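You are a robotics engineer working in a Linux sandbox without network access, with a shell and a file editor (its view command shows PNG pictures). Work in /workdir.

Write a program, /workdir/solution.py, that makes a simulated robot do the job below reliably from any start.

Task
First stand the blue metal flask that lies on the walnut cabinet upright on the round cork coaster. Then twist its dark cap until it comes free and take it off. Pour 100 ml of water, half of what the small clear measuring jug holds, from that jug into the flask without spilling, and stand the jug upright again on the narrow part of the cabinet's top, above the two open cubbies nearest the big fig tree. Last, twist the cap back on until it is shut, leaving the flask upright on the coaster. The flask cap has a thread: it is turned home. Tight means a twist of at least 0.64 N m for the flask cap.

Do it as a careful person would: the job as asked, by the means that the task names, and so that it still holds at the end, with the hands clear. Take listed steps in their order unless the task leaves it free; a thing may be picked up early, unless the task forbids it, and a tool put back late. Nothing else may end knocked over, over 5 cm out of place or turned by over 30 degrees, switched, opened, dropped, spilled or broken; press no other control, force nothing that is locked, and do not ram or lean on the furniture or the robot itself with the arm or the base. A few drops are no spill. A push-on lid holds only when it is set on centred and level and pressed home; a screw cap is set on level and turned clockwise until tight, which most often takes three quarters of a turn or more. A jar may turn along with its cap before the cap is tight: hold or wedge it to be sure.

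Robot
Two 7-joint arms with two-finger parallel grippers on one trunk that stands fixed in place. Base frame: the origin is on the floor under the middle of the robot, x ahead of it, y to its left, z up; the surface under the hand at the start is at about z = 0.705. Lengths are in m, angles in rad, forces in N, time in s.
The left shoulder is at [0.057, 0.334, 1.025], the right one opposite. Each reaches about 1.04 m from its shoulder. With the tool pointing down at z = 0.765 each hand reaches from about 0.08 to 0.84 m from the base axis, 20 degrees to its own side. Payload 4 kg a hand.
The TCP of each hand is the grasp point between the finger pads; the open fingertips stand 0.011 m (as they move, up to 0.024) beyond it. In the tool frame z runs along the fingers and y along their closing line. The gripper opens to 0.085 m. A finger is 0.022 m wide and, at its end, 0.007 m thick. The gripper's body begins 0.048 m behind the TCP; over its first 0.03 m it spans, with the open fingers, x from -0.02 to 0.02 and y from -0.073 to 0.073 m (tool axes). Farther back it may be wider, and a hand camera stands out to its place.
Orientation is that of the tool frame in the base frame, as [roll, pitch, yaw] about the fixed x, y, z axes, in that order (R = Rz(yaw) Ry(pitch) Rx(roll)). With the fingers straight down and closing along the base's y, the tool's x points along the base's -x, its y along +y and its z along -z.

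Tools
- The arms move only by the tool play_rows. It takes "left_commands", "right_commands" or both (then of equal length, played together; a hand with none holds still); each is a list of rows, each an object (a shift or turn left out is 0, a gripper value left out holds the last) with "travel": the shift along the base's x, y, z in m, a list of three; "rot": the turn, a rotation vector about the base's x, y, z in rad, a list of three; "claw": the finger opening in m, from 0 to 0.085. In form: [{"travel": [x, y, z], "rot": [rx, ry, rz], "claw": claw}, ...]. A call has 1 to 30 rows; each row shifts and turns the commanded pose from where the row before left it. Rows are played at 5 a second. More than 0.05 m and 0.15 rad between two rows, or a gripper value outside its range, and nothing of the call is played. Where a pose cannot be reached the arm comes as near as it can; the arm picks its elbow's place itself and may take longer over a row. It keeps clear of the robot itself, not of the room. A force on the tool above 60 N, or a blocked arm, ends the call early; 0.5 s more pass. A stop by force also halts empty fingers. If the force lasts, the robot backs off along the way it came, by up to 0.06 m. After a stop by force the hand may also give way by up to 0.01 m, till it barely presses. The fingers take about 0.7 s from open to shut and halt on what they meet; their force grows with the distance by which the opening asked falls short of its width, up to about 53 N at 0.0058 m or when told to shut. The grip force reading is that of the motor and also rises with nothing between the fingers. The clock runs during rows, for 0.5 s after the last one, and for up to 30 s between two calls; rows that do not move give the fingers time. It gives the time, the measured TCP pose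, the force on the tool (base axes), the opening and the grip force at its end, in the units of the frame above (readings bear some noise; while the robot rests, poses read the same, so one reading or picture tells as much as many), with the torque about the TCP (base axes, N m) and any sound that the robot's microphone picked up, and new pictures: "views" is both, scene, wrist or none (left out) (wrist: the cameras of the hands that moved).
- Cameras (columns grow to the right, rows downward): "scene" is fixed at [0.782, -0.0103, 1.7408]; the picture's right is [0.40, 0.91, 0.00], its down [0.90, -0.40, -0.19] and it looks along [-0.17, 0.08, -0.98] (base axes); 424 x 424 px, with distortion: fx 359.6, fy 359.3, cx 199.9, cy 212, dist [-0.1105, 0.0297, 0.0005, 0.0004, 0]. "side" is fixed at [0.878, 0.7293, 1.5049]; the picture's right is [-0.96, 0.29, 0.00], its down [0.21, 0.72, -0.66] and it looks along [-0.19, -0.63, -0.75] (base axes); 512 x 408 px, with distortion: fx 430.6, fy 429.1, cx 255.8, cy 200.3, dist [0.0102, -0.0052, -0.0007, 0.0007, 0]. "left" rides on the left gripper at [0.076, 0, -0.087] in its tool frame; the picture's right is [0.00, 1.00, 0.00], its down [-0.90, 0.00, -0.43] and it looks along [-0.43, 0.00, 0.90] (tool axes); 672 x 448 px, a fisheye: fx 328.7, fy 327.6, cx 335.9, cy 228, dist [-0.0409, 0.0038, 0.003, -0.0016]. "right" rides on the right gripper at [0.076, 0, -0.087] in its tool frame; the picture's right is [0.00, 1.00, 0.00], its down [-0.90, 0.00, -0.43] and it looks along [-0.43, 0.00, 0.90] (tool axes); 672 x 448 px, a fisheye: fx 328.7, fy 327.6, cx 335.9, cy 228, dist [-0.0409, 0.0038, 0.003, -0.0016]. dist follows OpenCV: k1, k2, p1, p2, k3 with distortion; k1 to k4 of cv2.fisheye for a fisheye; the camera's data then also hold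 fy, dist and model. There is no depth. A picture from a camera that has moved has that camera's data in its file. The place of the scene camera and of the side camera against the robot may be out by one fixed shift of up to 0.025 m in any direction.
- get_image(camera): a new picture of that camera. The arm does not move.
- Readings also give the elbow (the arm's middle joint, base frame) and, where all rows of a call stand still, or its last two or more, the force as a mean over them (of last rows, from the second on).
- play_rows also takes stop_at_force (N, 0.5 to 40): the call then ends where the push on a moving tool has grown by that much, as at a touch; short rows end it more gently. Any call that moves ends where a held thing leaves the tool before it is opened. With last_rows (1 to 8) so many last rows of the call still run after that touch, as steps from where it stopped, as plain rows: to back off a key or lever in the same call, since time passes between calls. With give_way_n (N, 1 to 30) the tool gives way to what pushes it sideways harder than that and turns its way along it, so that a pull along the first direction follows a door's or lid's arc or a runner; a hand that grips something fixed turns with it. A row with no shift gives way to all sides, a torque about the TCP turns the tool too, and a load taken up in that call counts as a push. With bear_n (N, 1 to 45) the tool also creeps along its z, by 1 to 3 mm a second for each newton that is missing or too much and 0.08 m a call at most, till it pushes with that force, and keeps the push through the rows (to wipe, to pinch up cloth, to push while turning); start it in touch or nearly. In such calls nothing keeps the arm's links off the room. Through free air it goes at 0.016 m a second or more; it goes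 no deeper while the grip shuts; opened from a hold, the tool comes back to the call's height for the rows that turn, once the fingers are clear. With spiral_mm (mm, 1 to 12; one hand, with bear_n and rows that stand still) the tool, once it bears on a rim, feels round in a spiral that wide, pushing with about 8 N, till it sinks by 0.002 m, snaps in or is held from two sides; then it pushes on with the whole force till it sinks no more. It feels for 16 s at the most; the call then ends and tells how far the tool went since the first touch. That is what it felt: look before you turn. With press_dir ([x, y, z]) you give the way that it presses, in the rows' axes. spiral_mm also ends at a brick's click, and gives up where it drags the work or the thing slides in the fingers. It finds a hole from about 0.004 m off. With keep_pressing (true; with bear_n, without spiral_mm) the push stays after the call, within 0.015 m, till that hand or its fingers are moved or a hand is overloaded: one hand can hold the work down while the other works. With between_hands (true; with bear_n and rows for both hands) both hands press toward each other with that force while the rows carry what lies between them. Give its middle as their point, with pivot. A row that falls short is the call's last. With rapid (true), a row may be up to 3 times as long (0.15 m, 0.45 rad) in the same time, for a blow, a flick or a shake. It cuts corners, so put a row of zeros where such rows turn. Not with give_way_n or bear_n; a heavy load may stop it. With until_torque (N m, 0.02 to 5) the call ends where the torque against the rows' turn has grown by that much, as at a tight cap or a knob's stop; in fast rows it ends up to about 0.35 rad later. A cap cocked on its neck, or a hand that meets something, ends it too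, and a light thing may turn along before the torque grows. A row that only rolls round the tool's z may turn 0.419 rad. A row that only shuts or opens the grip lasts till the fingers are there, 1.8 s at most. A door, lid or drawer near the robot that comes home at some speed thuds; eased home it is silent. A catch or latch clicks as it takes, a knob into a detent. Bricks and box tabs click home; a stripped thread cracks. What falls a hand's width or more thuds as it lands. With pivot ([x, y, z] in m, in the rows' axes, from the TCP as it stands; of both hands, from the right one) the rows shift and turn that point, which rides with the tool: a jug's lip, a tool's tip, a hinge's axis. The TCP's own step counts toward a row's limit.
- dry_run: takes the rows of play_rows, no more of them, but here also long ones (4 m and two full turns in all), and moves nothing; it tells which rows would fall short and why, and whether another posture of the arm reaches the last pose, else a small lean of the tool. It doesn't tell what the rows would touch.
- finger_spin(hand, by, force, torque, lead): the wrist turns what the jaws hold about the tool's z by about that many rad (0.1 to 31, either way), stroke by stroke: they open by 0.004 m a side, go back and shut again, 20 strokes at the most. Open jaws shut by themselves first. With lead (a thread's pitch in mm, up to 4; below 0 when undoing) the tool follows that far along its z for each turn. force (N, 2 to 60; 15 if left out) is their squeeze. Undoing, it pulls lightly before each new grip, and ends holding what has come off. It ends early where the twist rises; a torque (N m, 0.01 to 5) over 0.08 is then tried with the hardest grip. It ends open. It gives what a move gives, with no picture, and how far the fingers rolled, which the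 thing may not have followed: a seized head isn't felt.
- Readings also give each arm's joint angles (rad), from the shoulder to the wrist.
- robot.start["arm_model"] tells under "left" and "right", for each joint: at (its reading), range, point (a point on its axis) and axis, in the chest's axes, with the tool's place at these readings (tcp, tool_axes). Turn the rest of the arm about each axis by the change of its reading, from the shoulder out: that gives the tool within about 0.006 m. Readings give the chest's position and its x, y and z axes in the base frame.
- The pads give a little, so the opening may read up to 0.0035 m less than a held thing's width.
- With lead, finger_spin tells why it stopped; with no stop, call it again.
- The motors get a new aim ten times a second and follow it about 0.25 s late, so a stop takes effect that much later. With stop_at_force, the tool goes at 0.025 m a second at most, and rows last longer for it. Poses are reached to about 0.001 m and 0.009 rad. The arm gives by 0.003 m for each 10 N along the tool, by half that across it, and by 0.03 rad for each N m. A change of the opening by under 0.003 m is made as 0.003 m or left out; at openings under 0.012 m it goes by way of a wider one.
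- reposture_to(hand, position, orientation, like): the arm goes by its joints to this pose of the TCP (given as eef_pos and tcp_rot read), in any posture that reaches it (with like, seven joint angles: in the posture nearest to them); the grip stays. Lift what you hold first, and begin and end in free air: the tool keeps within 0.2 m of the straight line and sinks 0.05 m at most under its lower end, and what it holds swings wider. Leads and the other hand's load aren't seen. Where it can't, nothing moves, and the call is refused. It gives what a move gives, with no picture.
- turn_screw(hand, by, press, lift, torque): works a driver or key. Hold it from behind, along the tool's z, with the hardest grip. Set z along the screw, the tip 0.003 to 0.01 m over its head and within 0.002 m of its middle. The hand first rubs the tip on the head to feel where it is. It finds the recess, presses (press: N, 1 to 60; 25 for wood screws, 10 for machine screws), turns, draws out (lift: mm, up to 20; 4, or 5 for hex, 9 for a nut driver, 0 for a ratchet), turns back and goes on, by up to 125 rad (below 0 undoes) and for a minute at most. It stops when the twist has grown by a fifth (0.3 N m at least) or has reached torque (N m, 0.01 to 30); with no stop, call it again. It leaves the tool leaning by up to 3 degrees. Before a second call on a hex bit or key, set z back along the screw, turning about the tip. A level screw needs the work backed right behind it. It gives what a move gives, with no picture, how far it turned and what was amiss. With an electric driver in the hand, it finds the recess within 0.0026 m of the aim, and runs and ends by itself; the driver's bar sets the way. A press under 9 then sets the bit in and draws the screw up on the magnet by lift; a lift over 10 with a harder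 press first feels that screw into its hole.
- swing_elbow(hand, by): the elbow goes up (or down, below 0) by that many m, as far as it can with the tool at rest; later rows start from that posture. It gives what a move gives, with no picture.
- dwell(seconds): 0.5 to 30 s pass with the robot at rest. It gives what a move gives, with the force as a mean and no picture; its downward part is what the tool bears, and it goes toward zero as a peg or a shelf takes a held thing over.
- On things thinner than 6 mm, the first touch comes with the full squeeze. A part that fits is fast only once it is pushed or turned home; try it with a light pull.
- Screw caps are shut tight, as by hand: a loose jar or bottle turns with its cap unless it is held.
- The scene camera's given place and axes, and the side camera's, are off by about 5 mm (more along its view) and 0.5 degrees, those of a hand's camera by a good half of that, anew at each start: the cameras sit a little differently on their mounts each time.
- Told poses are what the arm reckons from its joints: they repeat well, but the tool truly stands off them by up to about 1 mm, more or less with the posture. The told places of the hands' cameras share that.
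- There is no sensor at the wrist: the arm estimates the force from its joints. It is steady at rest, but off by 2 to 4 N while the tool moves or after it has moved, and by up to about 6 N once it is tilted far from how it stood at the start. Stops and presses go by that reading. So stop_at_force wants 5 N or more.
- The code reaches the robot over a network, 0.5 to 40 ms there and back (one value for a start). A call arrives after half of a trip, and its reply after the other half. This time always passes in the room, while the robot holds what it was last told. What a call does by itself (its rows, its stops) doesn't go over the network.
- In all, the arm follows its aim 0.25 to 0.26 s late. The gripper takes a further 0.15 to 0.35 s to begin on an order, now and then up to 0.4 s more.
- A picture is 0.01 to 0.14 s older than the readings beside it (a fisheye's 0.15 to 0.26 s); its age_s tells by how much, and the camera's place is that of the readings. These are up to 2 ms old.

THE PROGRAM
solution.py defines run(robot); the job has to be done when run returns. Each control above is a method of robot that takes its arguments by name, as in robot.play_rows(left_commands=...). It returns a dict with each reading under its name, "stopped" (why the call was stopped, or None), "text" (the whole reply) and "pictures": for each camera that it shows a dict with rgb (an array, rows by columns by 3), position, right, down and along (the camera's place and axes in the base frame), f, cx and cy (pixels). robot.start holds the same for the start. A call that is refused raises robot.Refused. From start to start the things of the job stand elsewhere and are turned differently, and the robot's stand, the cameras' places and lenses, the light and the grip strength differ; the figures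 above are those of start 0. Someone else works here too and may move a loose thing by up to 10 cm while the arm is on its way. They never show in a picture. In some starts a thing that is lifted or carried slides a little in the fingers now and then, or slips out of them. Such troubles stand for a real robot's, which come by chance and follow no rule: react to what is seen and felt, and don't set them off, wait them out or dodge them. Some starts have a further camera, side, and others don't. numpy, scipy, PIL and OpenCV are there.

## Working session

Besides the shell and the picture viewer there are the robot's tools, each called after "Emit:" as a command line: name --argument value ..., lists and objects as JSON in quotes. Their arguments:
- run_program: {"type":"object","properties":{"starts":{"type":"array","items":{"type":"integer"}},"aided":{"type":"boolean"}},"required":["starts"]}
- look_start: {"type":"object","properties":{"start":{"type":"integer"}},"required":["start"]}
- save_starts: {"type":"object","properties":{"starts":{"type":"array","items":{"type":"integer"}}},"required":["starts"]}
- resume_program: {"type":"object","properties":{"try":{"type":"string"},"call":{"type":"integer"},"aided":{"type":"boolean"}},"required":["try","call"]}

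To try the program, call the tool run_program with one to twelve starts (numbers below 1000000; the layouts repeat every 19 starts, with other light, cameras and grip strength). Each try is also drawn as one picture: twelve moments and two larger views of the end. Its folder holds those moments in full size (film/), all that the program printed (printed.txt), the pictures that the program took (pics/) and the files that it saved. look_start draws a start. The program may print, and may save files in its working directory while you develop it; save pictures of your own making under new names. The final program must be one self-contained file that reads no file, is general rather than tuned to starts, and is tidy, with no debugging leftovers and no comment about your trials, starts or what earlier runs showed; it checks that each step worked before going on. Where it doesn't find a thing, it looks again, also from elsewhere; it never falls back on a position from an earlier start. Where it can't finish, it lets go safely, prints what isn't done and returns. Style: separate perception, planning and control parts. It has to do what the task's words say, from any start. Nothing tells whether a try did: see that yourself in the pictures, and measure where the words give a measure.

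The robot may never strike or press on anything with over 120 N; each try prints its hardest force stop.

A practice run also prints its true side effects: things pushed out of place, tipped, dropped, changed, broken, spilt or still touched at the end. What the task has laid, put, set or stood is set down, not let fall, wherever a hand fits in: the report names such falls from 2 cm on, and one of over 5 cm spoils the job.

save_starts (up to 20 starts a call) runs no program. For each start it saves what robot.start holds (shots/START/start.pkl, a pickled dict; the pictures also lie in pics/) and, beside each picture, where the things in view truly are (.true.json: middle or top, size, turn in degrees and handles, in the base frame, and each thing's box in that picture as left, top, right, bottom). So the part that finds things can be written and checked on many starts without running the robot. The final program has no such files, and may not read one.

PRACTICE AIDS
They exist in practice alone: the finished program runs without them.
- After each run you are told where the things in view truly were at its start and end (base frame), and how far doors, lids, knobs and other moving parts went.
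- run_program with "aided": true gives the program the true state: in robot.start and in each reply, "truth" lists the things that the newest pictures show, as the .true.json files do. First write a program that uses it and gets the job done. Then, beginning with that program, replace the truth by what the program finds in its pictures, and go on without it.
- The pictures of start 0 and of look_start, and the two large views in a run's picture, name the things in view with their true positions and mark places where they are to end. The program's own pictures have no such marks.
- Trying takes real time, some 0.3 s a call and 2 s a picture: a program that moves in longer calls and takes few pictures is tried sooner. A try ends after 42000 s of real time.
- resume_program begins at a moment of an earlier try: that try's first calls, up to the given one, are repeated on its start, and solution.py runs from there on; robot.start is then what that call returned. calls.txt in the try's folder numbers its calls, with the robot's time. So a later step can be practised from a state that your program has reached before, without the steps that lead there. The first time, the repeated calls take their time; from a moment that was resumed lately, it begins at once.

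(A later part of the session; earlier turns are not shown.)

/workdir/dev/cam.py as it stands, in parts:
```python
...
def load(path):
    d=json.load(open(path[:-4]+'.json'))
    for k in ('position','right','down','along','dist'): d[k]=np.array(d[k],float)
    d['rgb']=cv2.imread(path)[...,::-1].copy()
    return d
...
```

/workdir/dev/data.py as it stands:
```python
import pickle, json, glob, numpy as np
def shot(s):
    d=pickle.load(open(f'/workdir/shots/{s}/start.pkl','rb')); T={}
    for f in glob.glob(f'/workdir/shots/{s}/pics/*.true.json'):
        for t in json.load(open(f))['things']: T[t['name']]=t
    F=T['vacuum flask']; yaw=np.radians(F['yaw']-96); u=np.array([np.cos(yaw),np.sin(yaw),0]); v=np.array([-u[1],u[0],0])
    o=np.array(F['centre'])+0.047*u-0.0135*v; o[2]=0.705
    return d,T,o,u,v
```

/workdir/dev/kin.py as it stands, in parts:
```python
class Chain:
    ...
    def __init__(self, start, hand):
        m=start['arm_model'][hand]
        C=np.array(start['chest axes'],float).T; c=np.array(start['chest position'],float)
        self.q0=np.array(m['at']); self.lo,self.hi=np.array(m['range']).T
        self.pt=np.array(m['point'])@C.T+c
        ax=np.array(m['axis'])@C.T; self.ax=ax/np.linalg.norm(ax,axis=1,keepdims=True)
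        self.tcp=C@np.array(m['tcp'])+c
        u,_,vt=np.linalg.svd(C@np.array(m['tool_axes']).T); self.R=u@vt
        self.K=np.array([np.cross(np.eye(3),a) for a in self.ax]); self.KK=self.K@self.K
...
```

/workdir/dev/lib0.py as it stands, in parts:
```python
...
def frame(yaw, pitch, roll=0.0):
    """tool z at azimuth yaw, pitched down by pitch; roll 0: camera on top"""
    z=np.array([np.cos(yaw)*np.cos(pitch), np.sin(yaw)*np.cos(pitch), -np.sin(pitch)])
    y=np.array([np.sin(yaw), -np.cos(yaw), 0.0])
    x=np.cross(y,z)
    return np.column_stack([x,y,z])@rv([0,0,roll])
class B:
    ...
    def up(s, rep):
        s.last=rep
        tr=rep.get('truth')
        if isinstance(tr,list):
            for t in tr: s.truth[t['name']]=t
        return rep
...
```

```bash
cd /workdir
mkdir -p src; cat > src/00_head.py <<'E'
"""Stand the flask on the coaster, open it, pour 100 ml from the jug into it, put the jug away, shut the flask.

Parts: measures and geometry, perception, planning, control, and the job itself.
"""
import itertools

import cv2
import numpy as np
from scipy import ndimage
from scipy.optimize import brentq, least_squares
from scipy.spatial.transform import Rotation

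E
cat > src/10_geometry.py <<'E'
# ----------------------------------------------------------------------------------------------
# Measures of the things (m) and geometry
# ----------------------------------------------------------------------------------------------

HANDS = ("left", "right")
UP = np.array([0.0, 0.0, 1.0])
TOP_Z = 0.705
FULL_OPEN = 0.085

COASTER_R, COASTER_H = 0.050, 0.006
FLASK_R, FLASK_H = 0.033, 0.2215
SHOULDER_H, MOUTH_H, NECK_R = 0.180, 0.203, 0.028
CAP_H = 0.041

# Jug frame: origin in the middle of its foot, x toward the spout, z up.
JUG_H, JUG_FOOT_R, JUG_RIM_R = 0.145, 0.046, 0.058
JUG_LIP = np.array([0.071, 0.0, JUG_H])
HANDLE_X = -0.095

rad = np.radians


def other(hand):
    return HANDS[1 - HANDS.index(hand)]


def unit(v):
    return np.asarray(v, float) / np.linalg.norm(v, axis=-1, keepdims=True)


def level(yaw):
    """Horizontal unit vector with this bearing."""
    return np.array([np.cos(yaw), np.sin(yaw), 0.0])


def bearing(v):
    return float(np.arctan2(v[1], v[0]))


def wrap(angle):
    return (angle + np.pi) % (2 * np.pi) - np.pi


def turn(x=0.0, y=0.0, z=0.0):
    return Rotation.from_rotvec([x, y, z]).as_matrix()


def pose(p=(0.0, 0.0, 0.0), R=np.eye(3)):
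    T = np.eye(4)
    T[:3, :3], T[:3, 3] = R, p
    return T


def inverse(T):
    return pose(-T[:3, :3].T @ T[:3, 3], T[:3, :3].T)


def apply(T, points):
    """Points (n, 3) or one point under one pose or a stack of poses."""
    points = np.asarray(points, float)
    moved = points @ np.swapaxes(T[..., :3, :3], -1, -2)
    return moved + (T[..., :3, 3] if points.ndim == 1 else T[..., None, :3, 3])


def shifted(T, shift):
    return pose(T[:3, 3] + shift, T[:3, :3])


def backed(T, distance):
    """A tool pose drawn back along its fingers."""
    return shifted(T, -distance * T[:3, 2])


def facing(yaw, pitch, roll=0.0):
    """Tool axes with the fingers at this bearing and dip; without roll the camera is on top."""
    return turn(z=yaw) @ turn(y=pitch) @ np.array([[0.0, 0, 1], [0, -1, 0], [1, 0, 0]]) @ turn(z=roll)


def rotation_between(A, B):
    return Rotation.from_matrix(B[:3, :3] @ A[:3, :3].T).as_rotvec()


def gap(A, B):
    """Distance and angle between two poses."""
    return np.linalg.norm(B[:3, 3] - A[:3, 3]), np.linalg.norm(rotation_between(A, B))


def between(A, B, fractions):
    fractions = np.asarray(fractions, float)[:, None]
    out = np.tile(np.eye(4), (len(fractions), 1, 1))
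    out[:, :3, :3] = Rotation.from_rotvec(fractions * rotation_between(A, B)).as_matrix() @ A[:3, :3]
    out[:, :3, 3] = A[:3, 3] + fractions * (B[:3, 3] - A[:3, 3])
    return out


def densify(keys, step, swing):
    """Poses through the keys, the first included, no further apart than step and swing."""
    out = [keys[0][None]]
    for A, B in zip(keys, keys[1:]):
        distance, angle = gap(A, B)
        n = max(1, int(np.ceil(max(distance / step, angle / swing))))
        out.append(between(A, B, np.arange(1, n + 1) / n))
    return np.concatenate(out)


def ring(radius, z, angles):
    angles = np.asarray(angles, float)
    return np.stack([radius * np.cos(angles), radius * np.sin(angles), z + 0 * angles], -1)


def around(n):
    return np.arange(n) * 2 * np.pi / n


def jug_radius(z):
    return JUG_FOOT_R + (JUG_RIM_R - JUG_FOOT_R) * z / JUG_H


E
cat > src/30_plan.py <<'E'
# ----------------------------------------------------------------------------------------------
# Planning: kinematics, clearance and the choice of postures
# ----------------------------------------------------------------------------------------------

class Chain:
    """Kinematics of one arm, on stacks of postures."""

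    SWIVELS = rad([0, -25, 25, -50, 50, -75, 75])

    def __init__(self, start, hand):
        model = start["arm_model"][hand]
        axes, origin = np.array(start["chest axes"], float).T, np.array(start["chest position"], float)
        self.at = np.array(model["at"])
        self.low, self.high = np.array(model["range"]).T
        self.points = np.array(model["point"]) @ axes.T + origin
        self.axes = unit(np.array(model["axis"]) @ axes.T)
        tool_axes = Rotation.from_matrix(axes @ np.array(model["tool_axes"]).T).as_matrix()
        self.tool = pose(axes @ np.array(model["tcp"]) + origin, tool_axes)
        self.cross = np.array([np.cross(np.eye(3), a) for a in self.axes])
        tool, points, straight = (x[0] for x in self.forward(np.zeros((1, 7))))
        self.straight_tool, self.signs = tool[:3, :3], np.sign(straight[::2, 2])
        self.shoulder = np.array([*points[0, :2], points[1, 2]])
        self.upper, self.fore, self.wrist = np.diff([*points[1::2, 2], tool[2, 3]])

    def forward(self, q):
        """Tool poses, and a point on and the direction of each joint's axis."""
        angles, n = q - self.at, len(q)
        R, t = np.tile(np.eye(3), (n, 1, 1)), np.zeros((n, 3))
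        points, axes = np.empty((n, 7, 3)), np.empty((n, 7, 3))
        for i, K in enumerate(self.cross):
            points[:, i], axes[:, i] = R @ self.points[i] + t, R @ self.axes[i]
            a = angles[:, i, None, None]
            R = R @ (np.eye(3) + np.sin(a) * K + (1 - np.cos(a)) * (K @ K))
            t = points[:, i] - R @ self.points[i]
        T = np.tile(np.eye(4), (n, 1, 1))
        T[:, :3, :3], T[:, :3, 3] = R, t
        return T @ self.tool, points, axes

    def solve(self, q, goals, rounds=3):
        """Least joint motion toward the goals, as the robot makes it; also the miss and the joints' places."""
        for k in range(rounds + 1):
            T, points, axes = self.forward(q)
            E = goals[..., :3, :3] @ np.swapaxes(T[:, :3, :3], 1, 2)
            spin = 0.5 * np.stack([E[:, 2, 1] - E[:, 1, 2], E[:, 0, 2] - E[:, 2, 0], E[:, 1, 0] - E[:, 0, 1]], 1)
            error = np.concatenate([goals[..., :3, 3] - T[:, :3, 3], 0.3 * spin], 1)
            if k == rounds:
                return q, np.linalg.norm(error, axis=1) + (np.trace(E, axis1=1, axis2=2) < 1), points
            Jt = np.concatenate([np.cross(axes, T[:, None, :3, 3] - points), 0.3 * axes], 2)
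            step = (Jt @ np.linalg.solve(np.swapaxes(Jt, 1, 2) @ Jt + 2e-5 * np.eye(6), error[..., None]))[..., 0]
            step *= np.minimum(1, 0.4 / np.maximum(np.abs(step).max(1, keepdims=True), 1e-9))
            q = np.clip(q + step, self.low, self.high)

    def stretch(self, T):
        """Distance from the shoulder to the wrist."""
        return np.linalg.norm(T[..., :3, 3] - self.wrist * T[..., :3, 2] - self.shoulder, axis=-1)

    def postures(self, T):
        """Postures that reach a pose: several places of the elbow, with either set of the wrist."""
        line = T[:3, 3] - self.wrist * T[:3, 2] - self.shoulder
        span = np.clip(np.linalg.norm(line), 0.15, self.upper + self.fore - 1e-3)
        line = unit(line)
        side = unit(np.cross(UP, line))
        along = (self.upper ** 2 - self.fore ** 2 + span ** 2) / (2 * span)
        found = []
        for swivel in self.SWIVELS:
            out = np.cos(swivel) * np.cross(line, side) + np.sin(swivel) * side
            elbow = along * line + np.sqrt(self.upper ** 2 - along ** 2) * out
            a1, q2 = bearing(elbow), np.arccos(elbow[2] / self.upper)
            R = turn(z=a1) @ turn(y=q2)
            fore = R.T @ unit(span * line - elbow)
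            a3, q4 = bearing(fore), np.arccos(np.clip(fore[2], -1, 1))
            M = (R @ turn(z=a3) @ turn(y=q4)).T @ T[:3, :3] @ self.straight_tool.T
            for flip in (1, -1):
                a5, a7 = bearing(flip * M[:2, 2]), np.arctan2(flip * M[2, 1], -flip * M[2, 0])
                q1, q3, q5, q7 = self.signs * [a1, a3, a5, a7]
                found.append([q1, q2, q3, q4, q5, flip * np.arccos(np.clip(M[2, 2], -1, 1)), q7])
        q, miss, _ = self.solve(np.clip(found, self.low, self.high), T, 5)
        return q[miss < 1e-3]

    def slack(self, q):
        """Angle left to the nearest joint stop."""
        return np.minimum(q - self.low, self.high - q).min(-1)


def balls(centres, radius):
    centres = np.atleast_2d(np.asarray(centres, float))
    return np.column_stack([centres, np.broadcast_to(radius, len(centres))])


def moved_balls(T, shape):
    return balls(apply(T, shape[:, :3]), shape[:, 3])


def hand_shape(opening):
    """Balls that cover the hand, in the tool frame."""
    y = opening / 2
    paired = [(0, y + 0.004, 0.003, 0.012), (0, y + 0.010, -0.025, 0.016), (0, 0.7 * y + 0.027, -0.050, 0.019),
              (0, 0.3 * y + 0.035, -0.085, 0.019), (0.050, 0.024, -0.153, 0.029)]
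    single = [(0, 0, -0.075, 0.026), (0, 0, -0.125, 0.040), (0, 0, -0.165, 0.040), (0, 0, -0.21, 0.040),
              (0, 0, -0.26, 0.042), (0.079, 0, -0.100, 0.023), (-0.042, 0, -0.105, 0.025)]
    return np.array(single + [(x, s * y, z, r) for x, y, z, r in paired for s in (1, -1)])


def arm_balls(joints):
    """Centres and radii of balls along the upper arm and the forearm."""
    shoulder, elbow, wrist = (joints[..., i, None, :] for i in (1, 3, 5))
    f, g = np.linspace(0.2, 1, 6)[:, None], np.linspace(0.2, 1, 5)[:, None]
    centres = np.concatenate([shoulder + f * (elbow - shoulder), elbow + g * (wrist - elbow)], -2)
    return centres, np.array([0.055] * 5 + [0.068] + [0.05] * 4 + [0.06])


def flask_shape():
    return balls([(0, 0, z) for z in np.linspace(0.02, FLASK_H - 0.02, 7)], 0.039)


def cap_shape():
    return balls(np.concatenate([ring(0.02, z, around(6)) for z in (0.012, CAP_H - 0.012)]), 0.016)


def jug_shape():
    wall = [ring(jug_radius(z) - 0.010, z, around(12)) for z in np.linspace(0.011, JUG_H - 0.008, 6)]
    handle = [(HANDLE_X, 0, z) for z in (0.04, 0.065, 0.09, 0.115)] + [(-0.078, 0, 0.127), (0.060, 0, 0.136)]
    return balls(np.concatenate(wall + [handle]), 0.012)


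def flask_posts(foot, capped=True):
    """Obstacles that stand on the top are posts: x, y, radius and the height of their upper end."""
    x, y, z = foot
    if capped:
        return np.array([(x, y, FLASK_R, z + FLASK_H)])
    return np.array([(x, y, FLASK_R, z + SHOULDER_H), (x, y, NECK_R, z + MOUTH_H)])


def jug_posts(jug):
    parts = [(0.0, JUG_RIM_R, JUG_H), (0.045, 0.027, JUG_H), (-0.07, 0.013, 0.137), (-0.089, 0.014, 0.137)]
    return np.array([(*apply(jug, (x, 0, 0))[:2], r, TOP_Z + h) for x, r, h in parts])


def lying_posts(flask):
    return np.array([(*apply(flask, (0, 0, z))[:2], 0.036, TOP_Z + 2 * FLASK_R) for z in np.linspace(0.02, 0.2, 7)])


class Room:
    """What a moving arm has to stay clear of: the wall, the top, posts on it and the other arm."""

    def __init__(self, cabinet, posts=(), bodies=None):
        self.cabinet = cabinet
        self.posts = np.concatenate([cabinet.clutter, *posts])
        self.bodies = bodies

    def clearance(self, centres, radii, above_top=True):
        """Least gap of each set of balls (..., n, 3)."""
        free = self.cabinet.wall - (centres - self.cabinet.origin) @ self.cabinet.back
        if above_top:
            free = np.minimum(free, centres[..., 2] - TOP_Z)
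        for x, y, radius, top in self.posts:
            out, over = np.hypot(centres[..., 0] - x, centres[..., 1] - y) - radius, centres[..., 2] - top
            free = np.minimum(free, np.where((out > 0) & (over > 0), np.hypot(out, over), np.maximum(out, over)))
        if self.bodies is not None:
            c = self.bodies[:, :3]
            squares = (centres ** 2).sum(-1)[..., None] - 2 * centres @ c.T + (c ** 2).sum(-1)
            free = np.minimum(free, (np.sqrt(np.maximum(squares, 0)) - self.bodies[:, 3]).min(-1))
        return (free - radii).min(-1)


class Leg:
    """A stretch of tool poses, with the balls that ride on the tool and the room they move in.

    The hand is checked against hand_room, which leaves out the thing that it is about to take.
    """

    def __init__(self, keys, room, opening, load=None, hand_room=None):
        self.keys, self.room, self.hand_room = list(keys), room, hand_room or room
        self.shape, self.load = hand_shape(opening), load

    def poses(self):
        return densify(self.keys, 0.035, 0.16)

    def tool_clearance(self, poses):
        free = self.hand_room.clearance(apply(poses, self.shape[:, :3]), self.shape[:, 3]).min()
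        if self.load is not None:
            free = min(free, self.room.clearance(apply(poses, self.load[:, :3]), self.load[:, 3], False).min())
        return free


class Route:
    """Legs that one arm goes through without a change of posture, and how well it can."""

    MIN_GAP, GOOD_GAP, MIN_SLACK, GOOD_SLACK = 0.008, 0.04, 0.06, 0.3

    def __init__(self, legs, cost=0.0, **details):
        self.legs, self.cost = legs, cost
        self.__dict__.update(details)
        self.first = self.last = self.score = None

    def rate(self, chain, starts=None, near=None):
        """Picks the best first posture, out of the given ones or of all; False if none gets through."""
        if any(chain.stretch(np.array(leg.keys)).max() > chain.upper + chain.fore - 0.002 for leg in self.legs):
            return False
        tool_gap, paths = self.GOOD_GAP, []
        for leg in self.legs:
            paths.append(leg.poses())
            tool_gap = min(tool_gap, leg.tool_clearance(paths[-1]))
            if tool_gap < self.MIN_GAP:
                return False
        first = q = chain.postures(paths[0][0]) if starts is None else np.atleast_2d(starts)
        free, slack, effort = np.full(len(q), self.GOOD_GAP), np.full(len(q), self.GOOD_SLACK), np.zeros(len(q))
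        for leg, path in zip(self.legs, paths):
            for T in path:
                if not len(q):
                    return False
                new, miss, joints = chain.solve(q, T)
                jump = np.abs(new - q).max(1)
                free = np.minimum(free, leg.room.clearance(*arm_balls(joints)) - 0.01)
                slack, effort = np.minimum(slack, chain.slack(new)), effort + jump
                good = (miss < 1.5e-3) & (jump < 0.7) & (free > self.MIN_GAP) & (slack > self.MIN_SLACK)
                first, q, free, slack, effort = (x[good] for x in (first, new, free, slack, effort))
        if not len(q):
            return False
        score = (tool_gap + free) / self.GOOD_GAP + slack / self.GOOD_SLACK - 0.05 * effort
        if near is not None:
            score -= 0.05 * np.abs(first - near).sum(1)
        best = np.argmax(score)
        self.first, self.last, self.score = first[best], q[best], score[best] - self.cost
        return True


def best_routes(chain, routes, starts=None, near=None, enough=6):
    """The first few routes that can be gone, best first; the routes come in order of preference."""
    good = list(itertools.islice((r for r in routes if r.rate(chain, starts, near)), enough))
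    return sorted(good, key=lambda r: -r.score)


E
cat > /tmp/study.py <<'E'
import sys,time; sys.path.insert(0,'/workdir/dev')
for f in ('00_head','10_geometry','30_plan'): exec(open(f'/workdir/src/{f}.py').read())
from data import shot
class Cab: pass
def world(s):
    d,T,o,u,v=shot(s); c=Cab(); c.origin=o; c.back=u; c.left=v; c.wall=0.187
    c.clutter=np.array([(*(o+0.01*u-0.6*v)[:2],0.11,0.76),(*(o-0.03*u-0.88*v)[:2],0.22,1.15)])
    C=np.array(T['coaster']['centre']); C[2]=0.711
    t=T['measuring jug']; y=rad(t['yaw']+180); J=pose(np.array([*t['centre'][:2],TOP_Z])+0.0145*level(y),turn(z=y))
    return d,c,C,J
def side(s,p): return pose((HANDLE_X,0,0.085),facing(s*np.pi/2,rad(p)))
def behind(p): return pose((HANDLE_X,0,0.10),facing(0,rad(p)))
def rim(g,s,p): return pose(R=turn(z=rad(g)))@pose((0.0565,0,0.132),turn(y=rad(5))@facing(s*np.pi/2,rad(p)))
def tilted(lip,psi,th):
    R=turn(z=psi)@turn(y=th); return pose(lip-R@JUG_LIP,R)
GR={'side+':[side(1,p) for p in (15,30)],'side-':[side(-1,p) for p in (15,30)],'behind':[behind(p) for p in (5,30,55)],'rim':[rim(g,s,p) for g in (-150,-120,-90,-60,60,90,120,150) for s in (1,-1) for p in (50,65)]}
if __name__=='__main__':
  for s in range(19):
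    d,c,C,J=world(s); t0=time.time(); line='%2d '%s
    for h in HANDS:
        ch=Chain(d,h); line+=' | '+h[0]
        for name,gs in GR.items():
            pick=[];pour=[]
            for G in gs:
                room=Room(c,[flask_posts(C)]); T=J@G
                pre=shifted(T,0.06*UP) if name=='rim' else backed(T,0.06)
                pick.append(Route([Leg([pre,T,shifted(T,0.04*UP)],room,0.04)]).rate(ch))
                n=0
                for psi in rad(np.arange(-180,180,30)):
                    M=C+UP*MOUTH_H; dd=level(psi)
                    keys=[tilted(M+UP*0.04-dd*0.075,psi,0),tilted(M+UP*0.035-dd*0.04,psi,rad(45)),tilted(M+UP*0.02-dd*0.007,psi,rad(62)),tilted(M+UP*0.018-dd*0.007,psi,rad(80))]
                    n+=Route([Leg([k@G for k in keys],Room(c,[]),0.01,moved_balls(inverse(G),jug_shape()),Room(c,[flask_posts(C,False)]))]).rate(ch)
                pour.append(n)
            line+=' %s %d/%d/%d'%(name,sum(pick),max(pour),max([n*p for n,p in zip(pour,pick)]))
    print(line,'%.0fs'%(time.time()-t0),flush=True)
E
python3 /tmp/study.py
```

```text
 0  | l side+ 0/4/0 side- 0/4/0 behind 3/2/2 rim 7/5/1 | r side+ 0/4/0 side- 0/4/0 behind 3/2/2 rim 16/5/2 2s
 1  | l side+ 0/2/0 side- 0/2/0 behind 0/0/0 rim 0/1/0 | r side+ 0/3/0 side- 0/3/0 behind 0/0/0 rim 12/2/1 0s
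 2  | l side+ 0/3/0 side- 0/4/0 behind 0/0/0 rim 0/2/0 | r side+ 0/4/0 side- 0/3/0 behind 0/0/0 rim 0/3/0 1s
 3  | l side+ 0/3/0 side- 0/3/0 behind 3/0/0 rim 0/2/0 | r side+ 0/5/0 side- 0/4/0 behind 3/3/3 rim 4/6/2 1s
 4  | l side+ 0/2/0 side- 0/2/0 behind 0/0/0 rim 0/1/0 | r side+ 0/3/0 side- 0/3/0 behind 0/0/0 rim 0/3/0 1s
 5  | l side+ 2/3/3 side- 0/2/0 behind 0/0/0 rim 3/1/1 | r side+ 2/2/2 side- 0/2/0 behind 0/0/0 rim 12/1/1 0s
 6  | l side+ 0/1/0 side- 0/1/0 behind 0/0/0 rim 2/0/0 | r side+ 0/1/0 side- 2/1/1 behind 0/0/0 rim 10/0/0 0s
 7  | l side+ 0/3/0 side- 0/4/0 behind 0/0/0 rim 0/4/0 | r side+ 0/4/0 side- 0/3/0 behind 0/0/0 rim 4/3/3 1s
 8  | l side+ 0/3/0 side- 0/3/0 behind 0/0/0 rim 0/2/0 | r side+ 0/4/0 side- 0/3/0 behind 0/0/0 rim 3/3/3 1s
 9  | l side+ 0/1/0 side- 0/2/0 behind 0/0/0 rim 1/0/0 | r side+ 0/2/0 side- 0/1/0 behind 0/0/0 rim 10/0/0 0s
10  | l side+ 0/1/0 side- 0/1/0 behind 0/0/0 rim 0/0/0 | r side+ 0/1/0 side- 0/1/0 behind 0/0/0 rim 8/0/0 0s
11  | l side+ 0/3/0 side- 2/3/3 behind 3/0/0 rim 5/2/0 | r side+ 1/2/2 side- 0/2/0 behind 3/0/0 rim 14/1/0 1s
12  | l side+ 2/3/3 side- 0/4/0 behind 0/2/0 rim 26/3/2 | r side+ 0/0/0 side- 0/0/0 behind 0/0/0 rim 0/0/0 1s
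13  | l side+ 0/3/0 side- 0/3/0 behind 0/0/0 rim 1/2/0 | r side+ 0/4/0 side- 0/3/0 behind 0/0/0 rim 8/3/3 1s
14  | l side+ 0/3/0 side- 0/4/0 behind 0/0/0 rim 0/3/0 | r side+ 0/4/0 side- 0/3/0 behind 0/0/0 rim 9/3/3 1s
15  | l side+ 0/2/0 side- 0/3/0 behind 0/0/0 rim 0/2/0 | r side+ 0/4/0 side- 0/4/0 behind 1/2/0 rim 3/6/2 1s
16  | l side+ 0/3/0 side- 2/3/3 behind 0/0/0 rim 0/2/0 | r side+ 0/4/0 side- 2/3/3 behind 3/0/0 rim 13/4/3 1s
17  | l side+ 0/3/0 side- 0/3/0 behind 3/0/0 rim 2/2/0 | r side+ 0/2/0 side- 0/3/0 behind 3/0/0 rim 10/1/0 1s
18  | l side+ 0/3/0 side- 0/3/0 behind 0/0/0 rim 0/2/0 | r side+ 0/4/0 side- 2/3/3 behind 0/0/0 rim 12/4/3 1s
```

```bash
cd /workdir && ls && cat src/00_head.py src/10_geometry.py
```

```text
crop.py
dev
lst.py
mont.py
pics
runs
shots
solution.py
src
start0
tile.py
v
"""Stand the flask on the coaster, open it, pour 100 ml from the jug into it, put the jug away, shut the flask.

Parts: measures and geometry, perception, planning, control, and the job itself.
"""
import itertools

import cv2
import numpy as np
from scipy import ndimage
from scipy.optimize import brentq, least_squares
from scipy.spatial.transform import Rotation

# ----------------------------------------------------------------------------------------------
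# Measures of the things (m) and geometry
# ----------------------------------------------------------------------------------------------

HANDS = ("left", "right")
UP = np.array([0.0, 0.0, 1.0])
TOP_Z = 0.705
FULL_OPEN = 0.085

COASTER_R, COASTER_H = 0.050, 0.006
FLASK_R, FLASK_H = 0.033, 0.2215
SHOULDER_H, MOUTH_H, NECK_R = 0.180, 0.203, 0.028
CAP_H = 0.041

# Jug frame: origin in the middle of its foot, x toward the spout, z up.
JUG_H, JUG_FOOT_R, JUG_RIM_R = 0.145, 0.046, 0.058
JUG_LIP = np.array([0.071, 0.0, JUG_H])
HANDLE_X = -0.095

rad = np.radians


def other(hand):
    return HANDS[1 - HANDS.index(hand)]


def unit(v):
    return np.asarray(v, float) / np.linalg.norm(v, axis=-1, keepdims=True)


def level(yaw):
    """Horizontal unit vector with this bearing."""
    return np.array([np.cos(yaw), np.sin(yaw), 0.0])


def bearing(v):
    return float(np.arctan2(v[1], v[0]))


def wrap(angle):
    return (angle + np.pi) % (2 * np.pi) - np.pi


def turn(x=0.0, y=0.0, z=0.0):
    return Rotation.from_rotvec([x, y, z]).as_matrix()


def pose(p=(0.0, 0.0, 0.0), R=np.eye(3)):
    T = np.eye(4)
    T[:3, :3], T[:3, 3] = R, p
    return T


def inverse(T):
    return pose(-T[:3, :3].T @ T[:3, 3], T[:3, :3].T)


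def apply(T, points):
    """Points (n, 3) or one point under one pose or a stack of poses."""
    points = np.asarray(points, float)
    moved = points @ np.swapaxes(T[..., :3, :3], -1, -2)
    return moved + (T[..., :3, 3] if points.ndim == 1 else T[..., None, :3, 3])


def shifted(T, shift):
    return pose(T[:3, 3] + shift, T[:3, :3])


def backed(T, distance):
    """A tool pose drawn back along its fingers."""
    return shifted(T, -distance * T[:3, 2])


def facing(yaw, pitch, roll=0.0):
    """Tool axes with the fingers at this bearing and dip; without roll the camera is on top."""
    return turn(z=yaw) @ turn(y=pitch) @ np.array([[0.0, 0, 1], [0, -1, 0], [1, 0, 0]]) @ turn(z=roll)


def rotation_between(A, B):
    return Rotation.from_matrix(B[:3, :3] @ A[:3, :3].T).as_rotvec()


def gap(A, B):
    """Distance and angle between two poses."""
    return np.linalg.norm(B[:3, 3] - A[:3, 3]), np.linalg.norm(rotation_between(A, B))


def between(A, B, fractions):
    fractions = np.asarray(fractions, float)[:, None]
    out = np.tile(np.eye(4), (len(fractions), 1, 1))
    out[:, :3, :3] = Rotation.from_rotvec(fractions * rotation_between(A, B)).as_matrix() @ A[:3, :3]
    out[:, :3, 3] = A[:3, 3] + fractions * (B[:3, 3] - A[:3, 3])
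    return out


def densify(keys, step, swing):
    """Poses through the keys, the first included, no further apart than step and swing."""
    out = [keys[0][None]]
    for A, B in zip(keys, keys[1:]):
        distance, angle = gap(A, B)
        n = max(1, int(np.ceil(max(distance / step, angle / swing))))
        out.append(between(A, B, np.arange(1, n + 1) / n))
    return np.concatenate(out)


def ring(radius, z, angles):
    angles = np.asarray(angles, float)
    return np.stack([radius * np.cos(angles), radius * np.sin(angles), z + 0 * angles], -1)


def around(n):
    return np.arange(n) * 2 * np.pi / n


def jug_radius(z):
    return JUG_FOOT_R + (JUG_RIM_R - JUG_FOOT_R) * z / JUG_H
```

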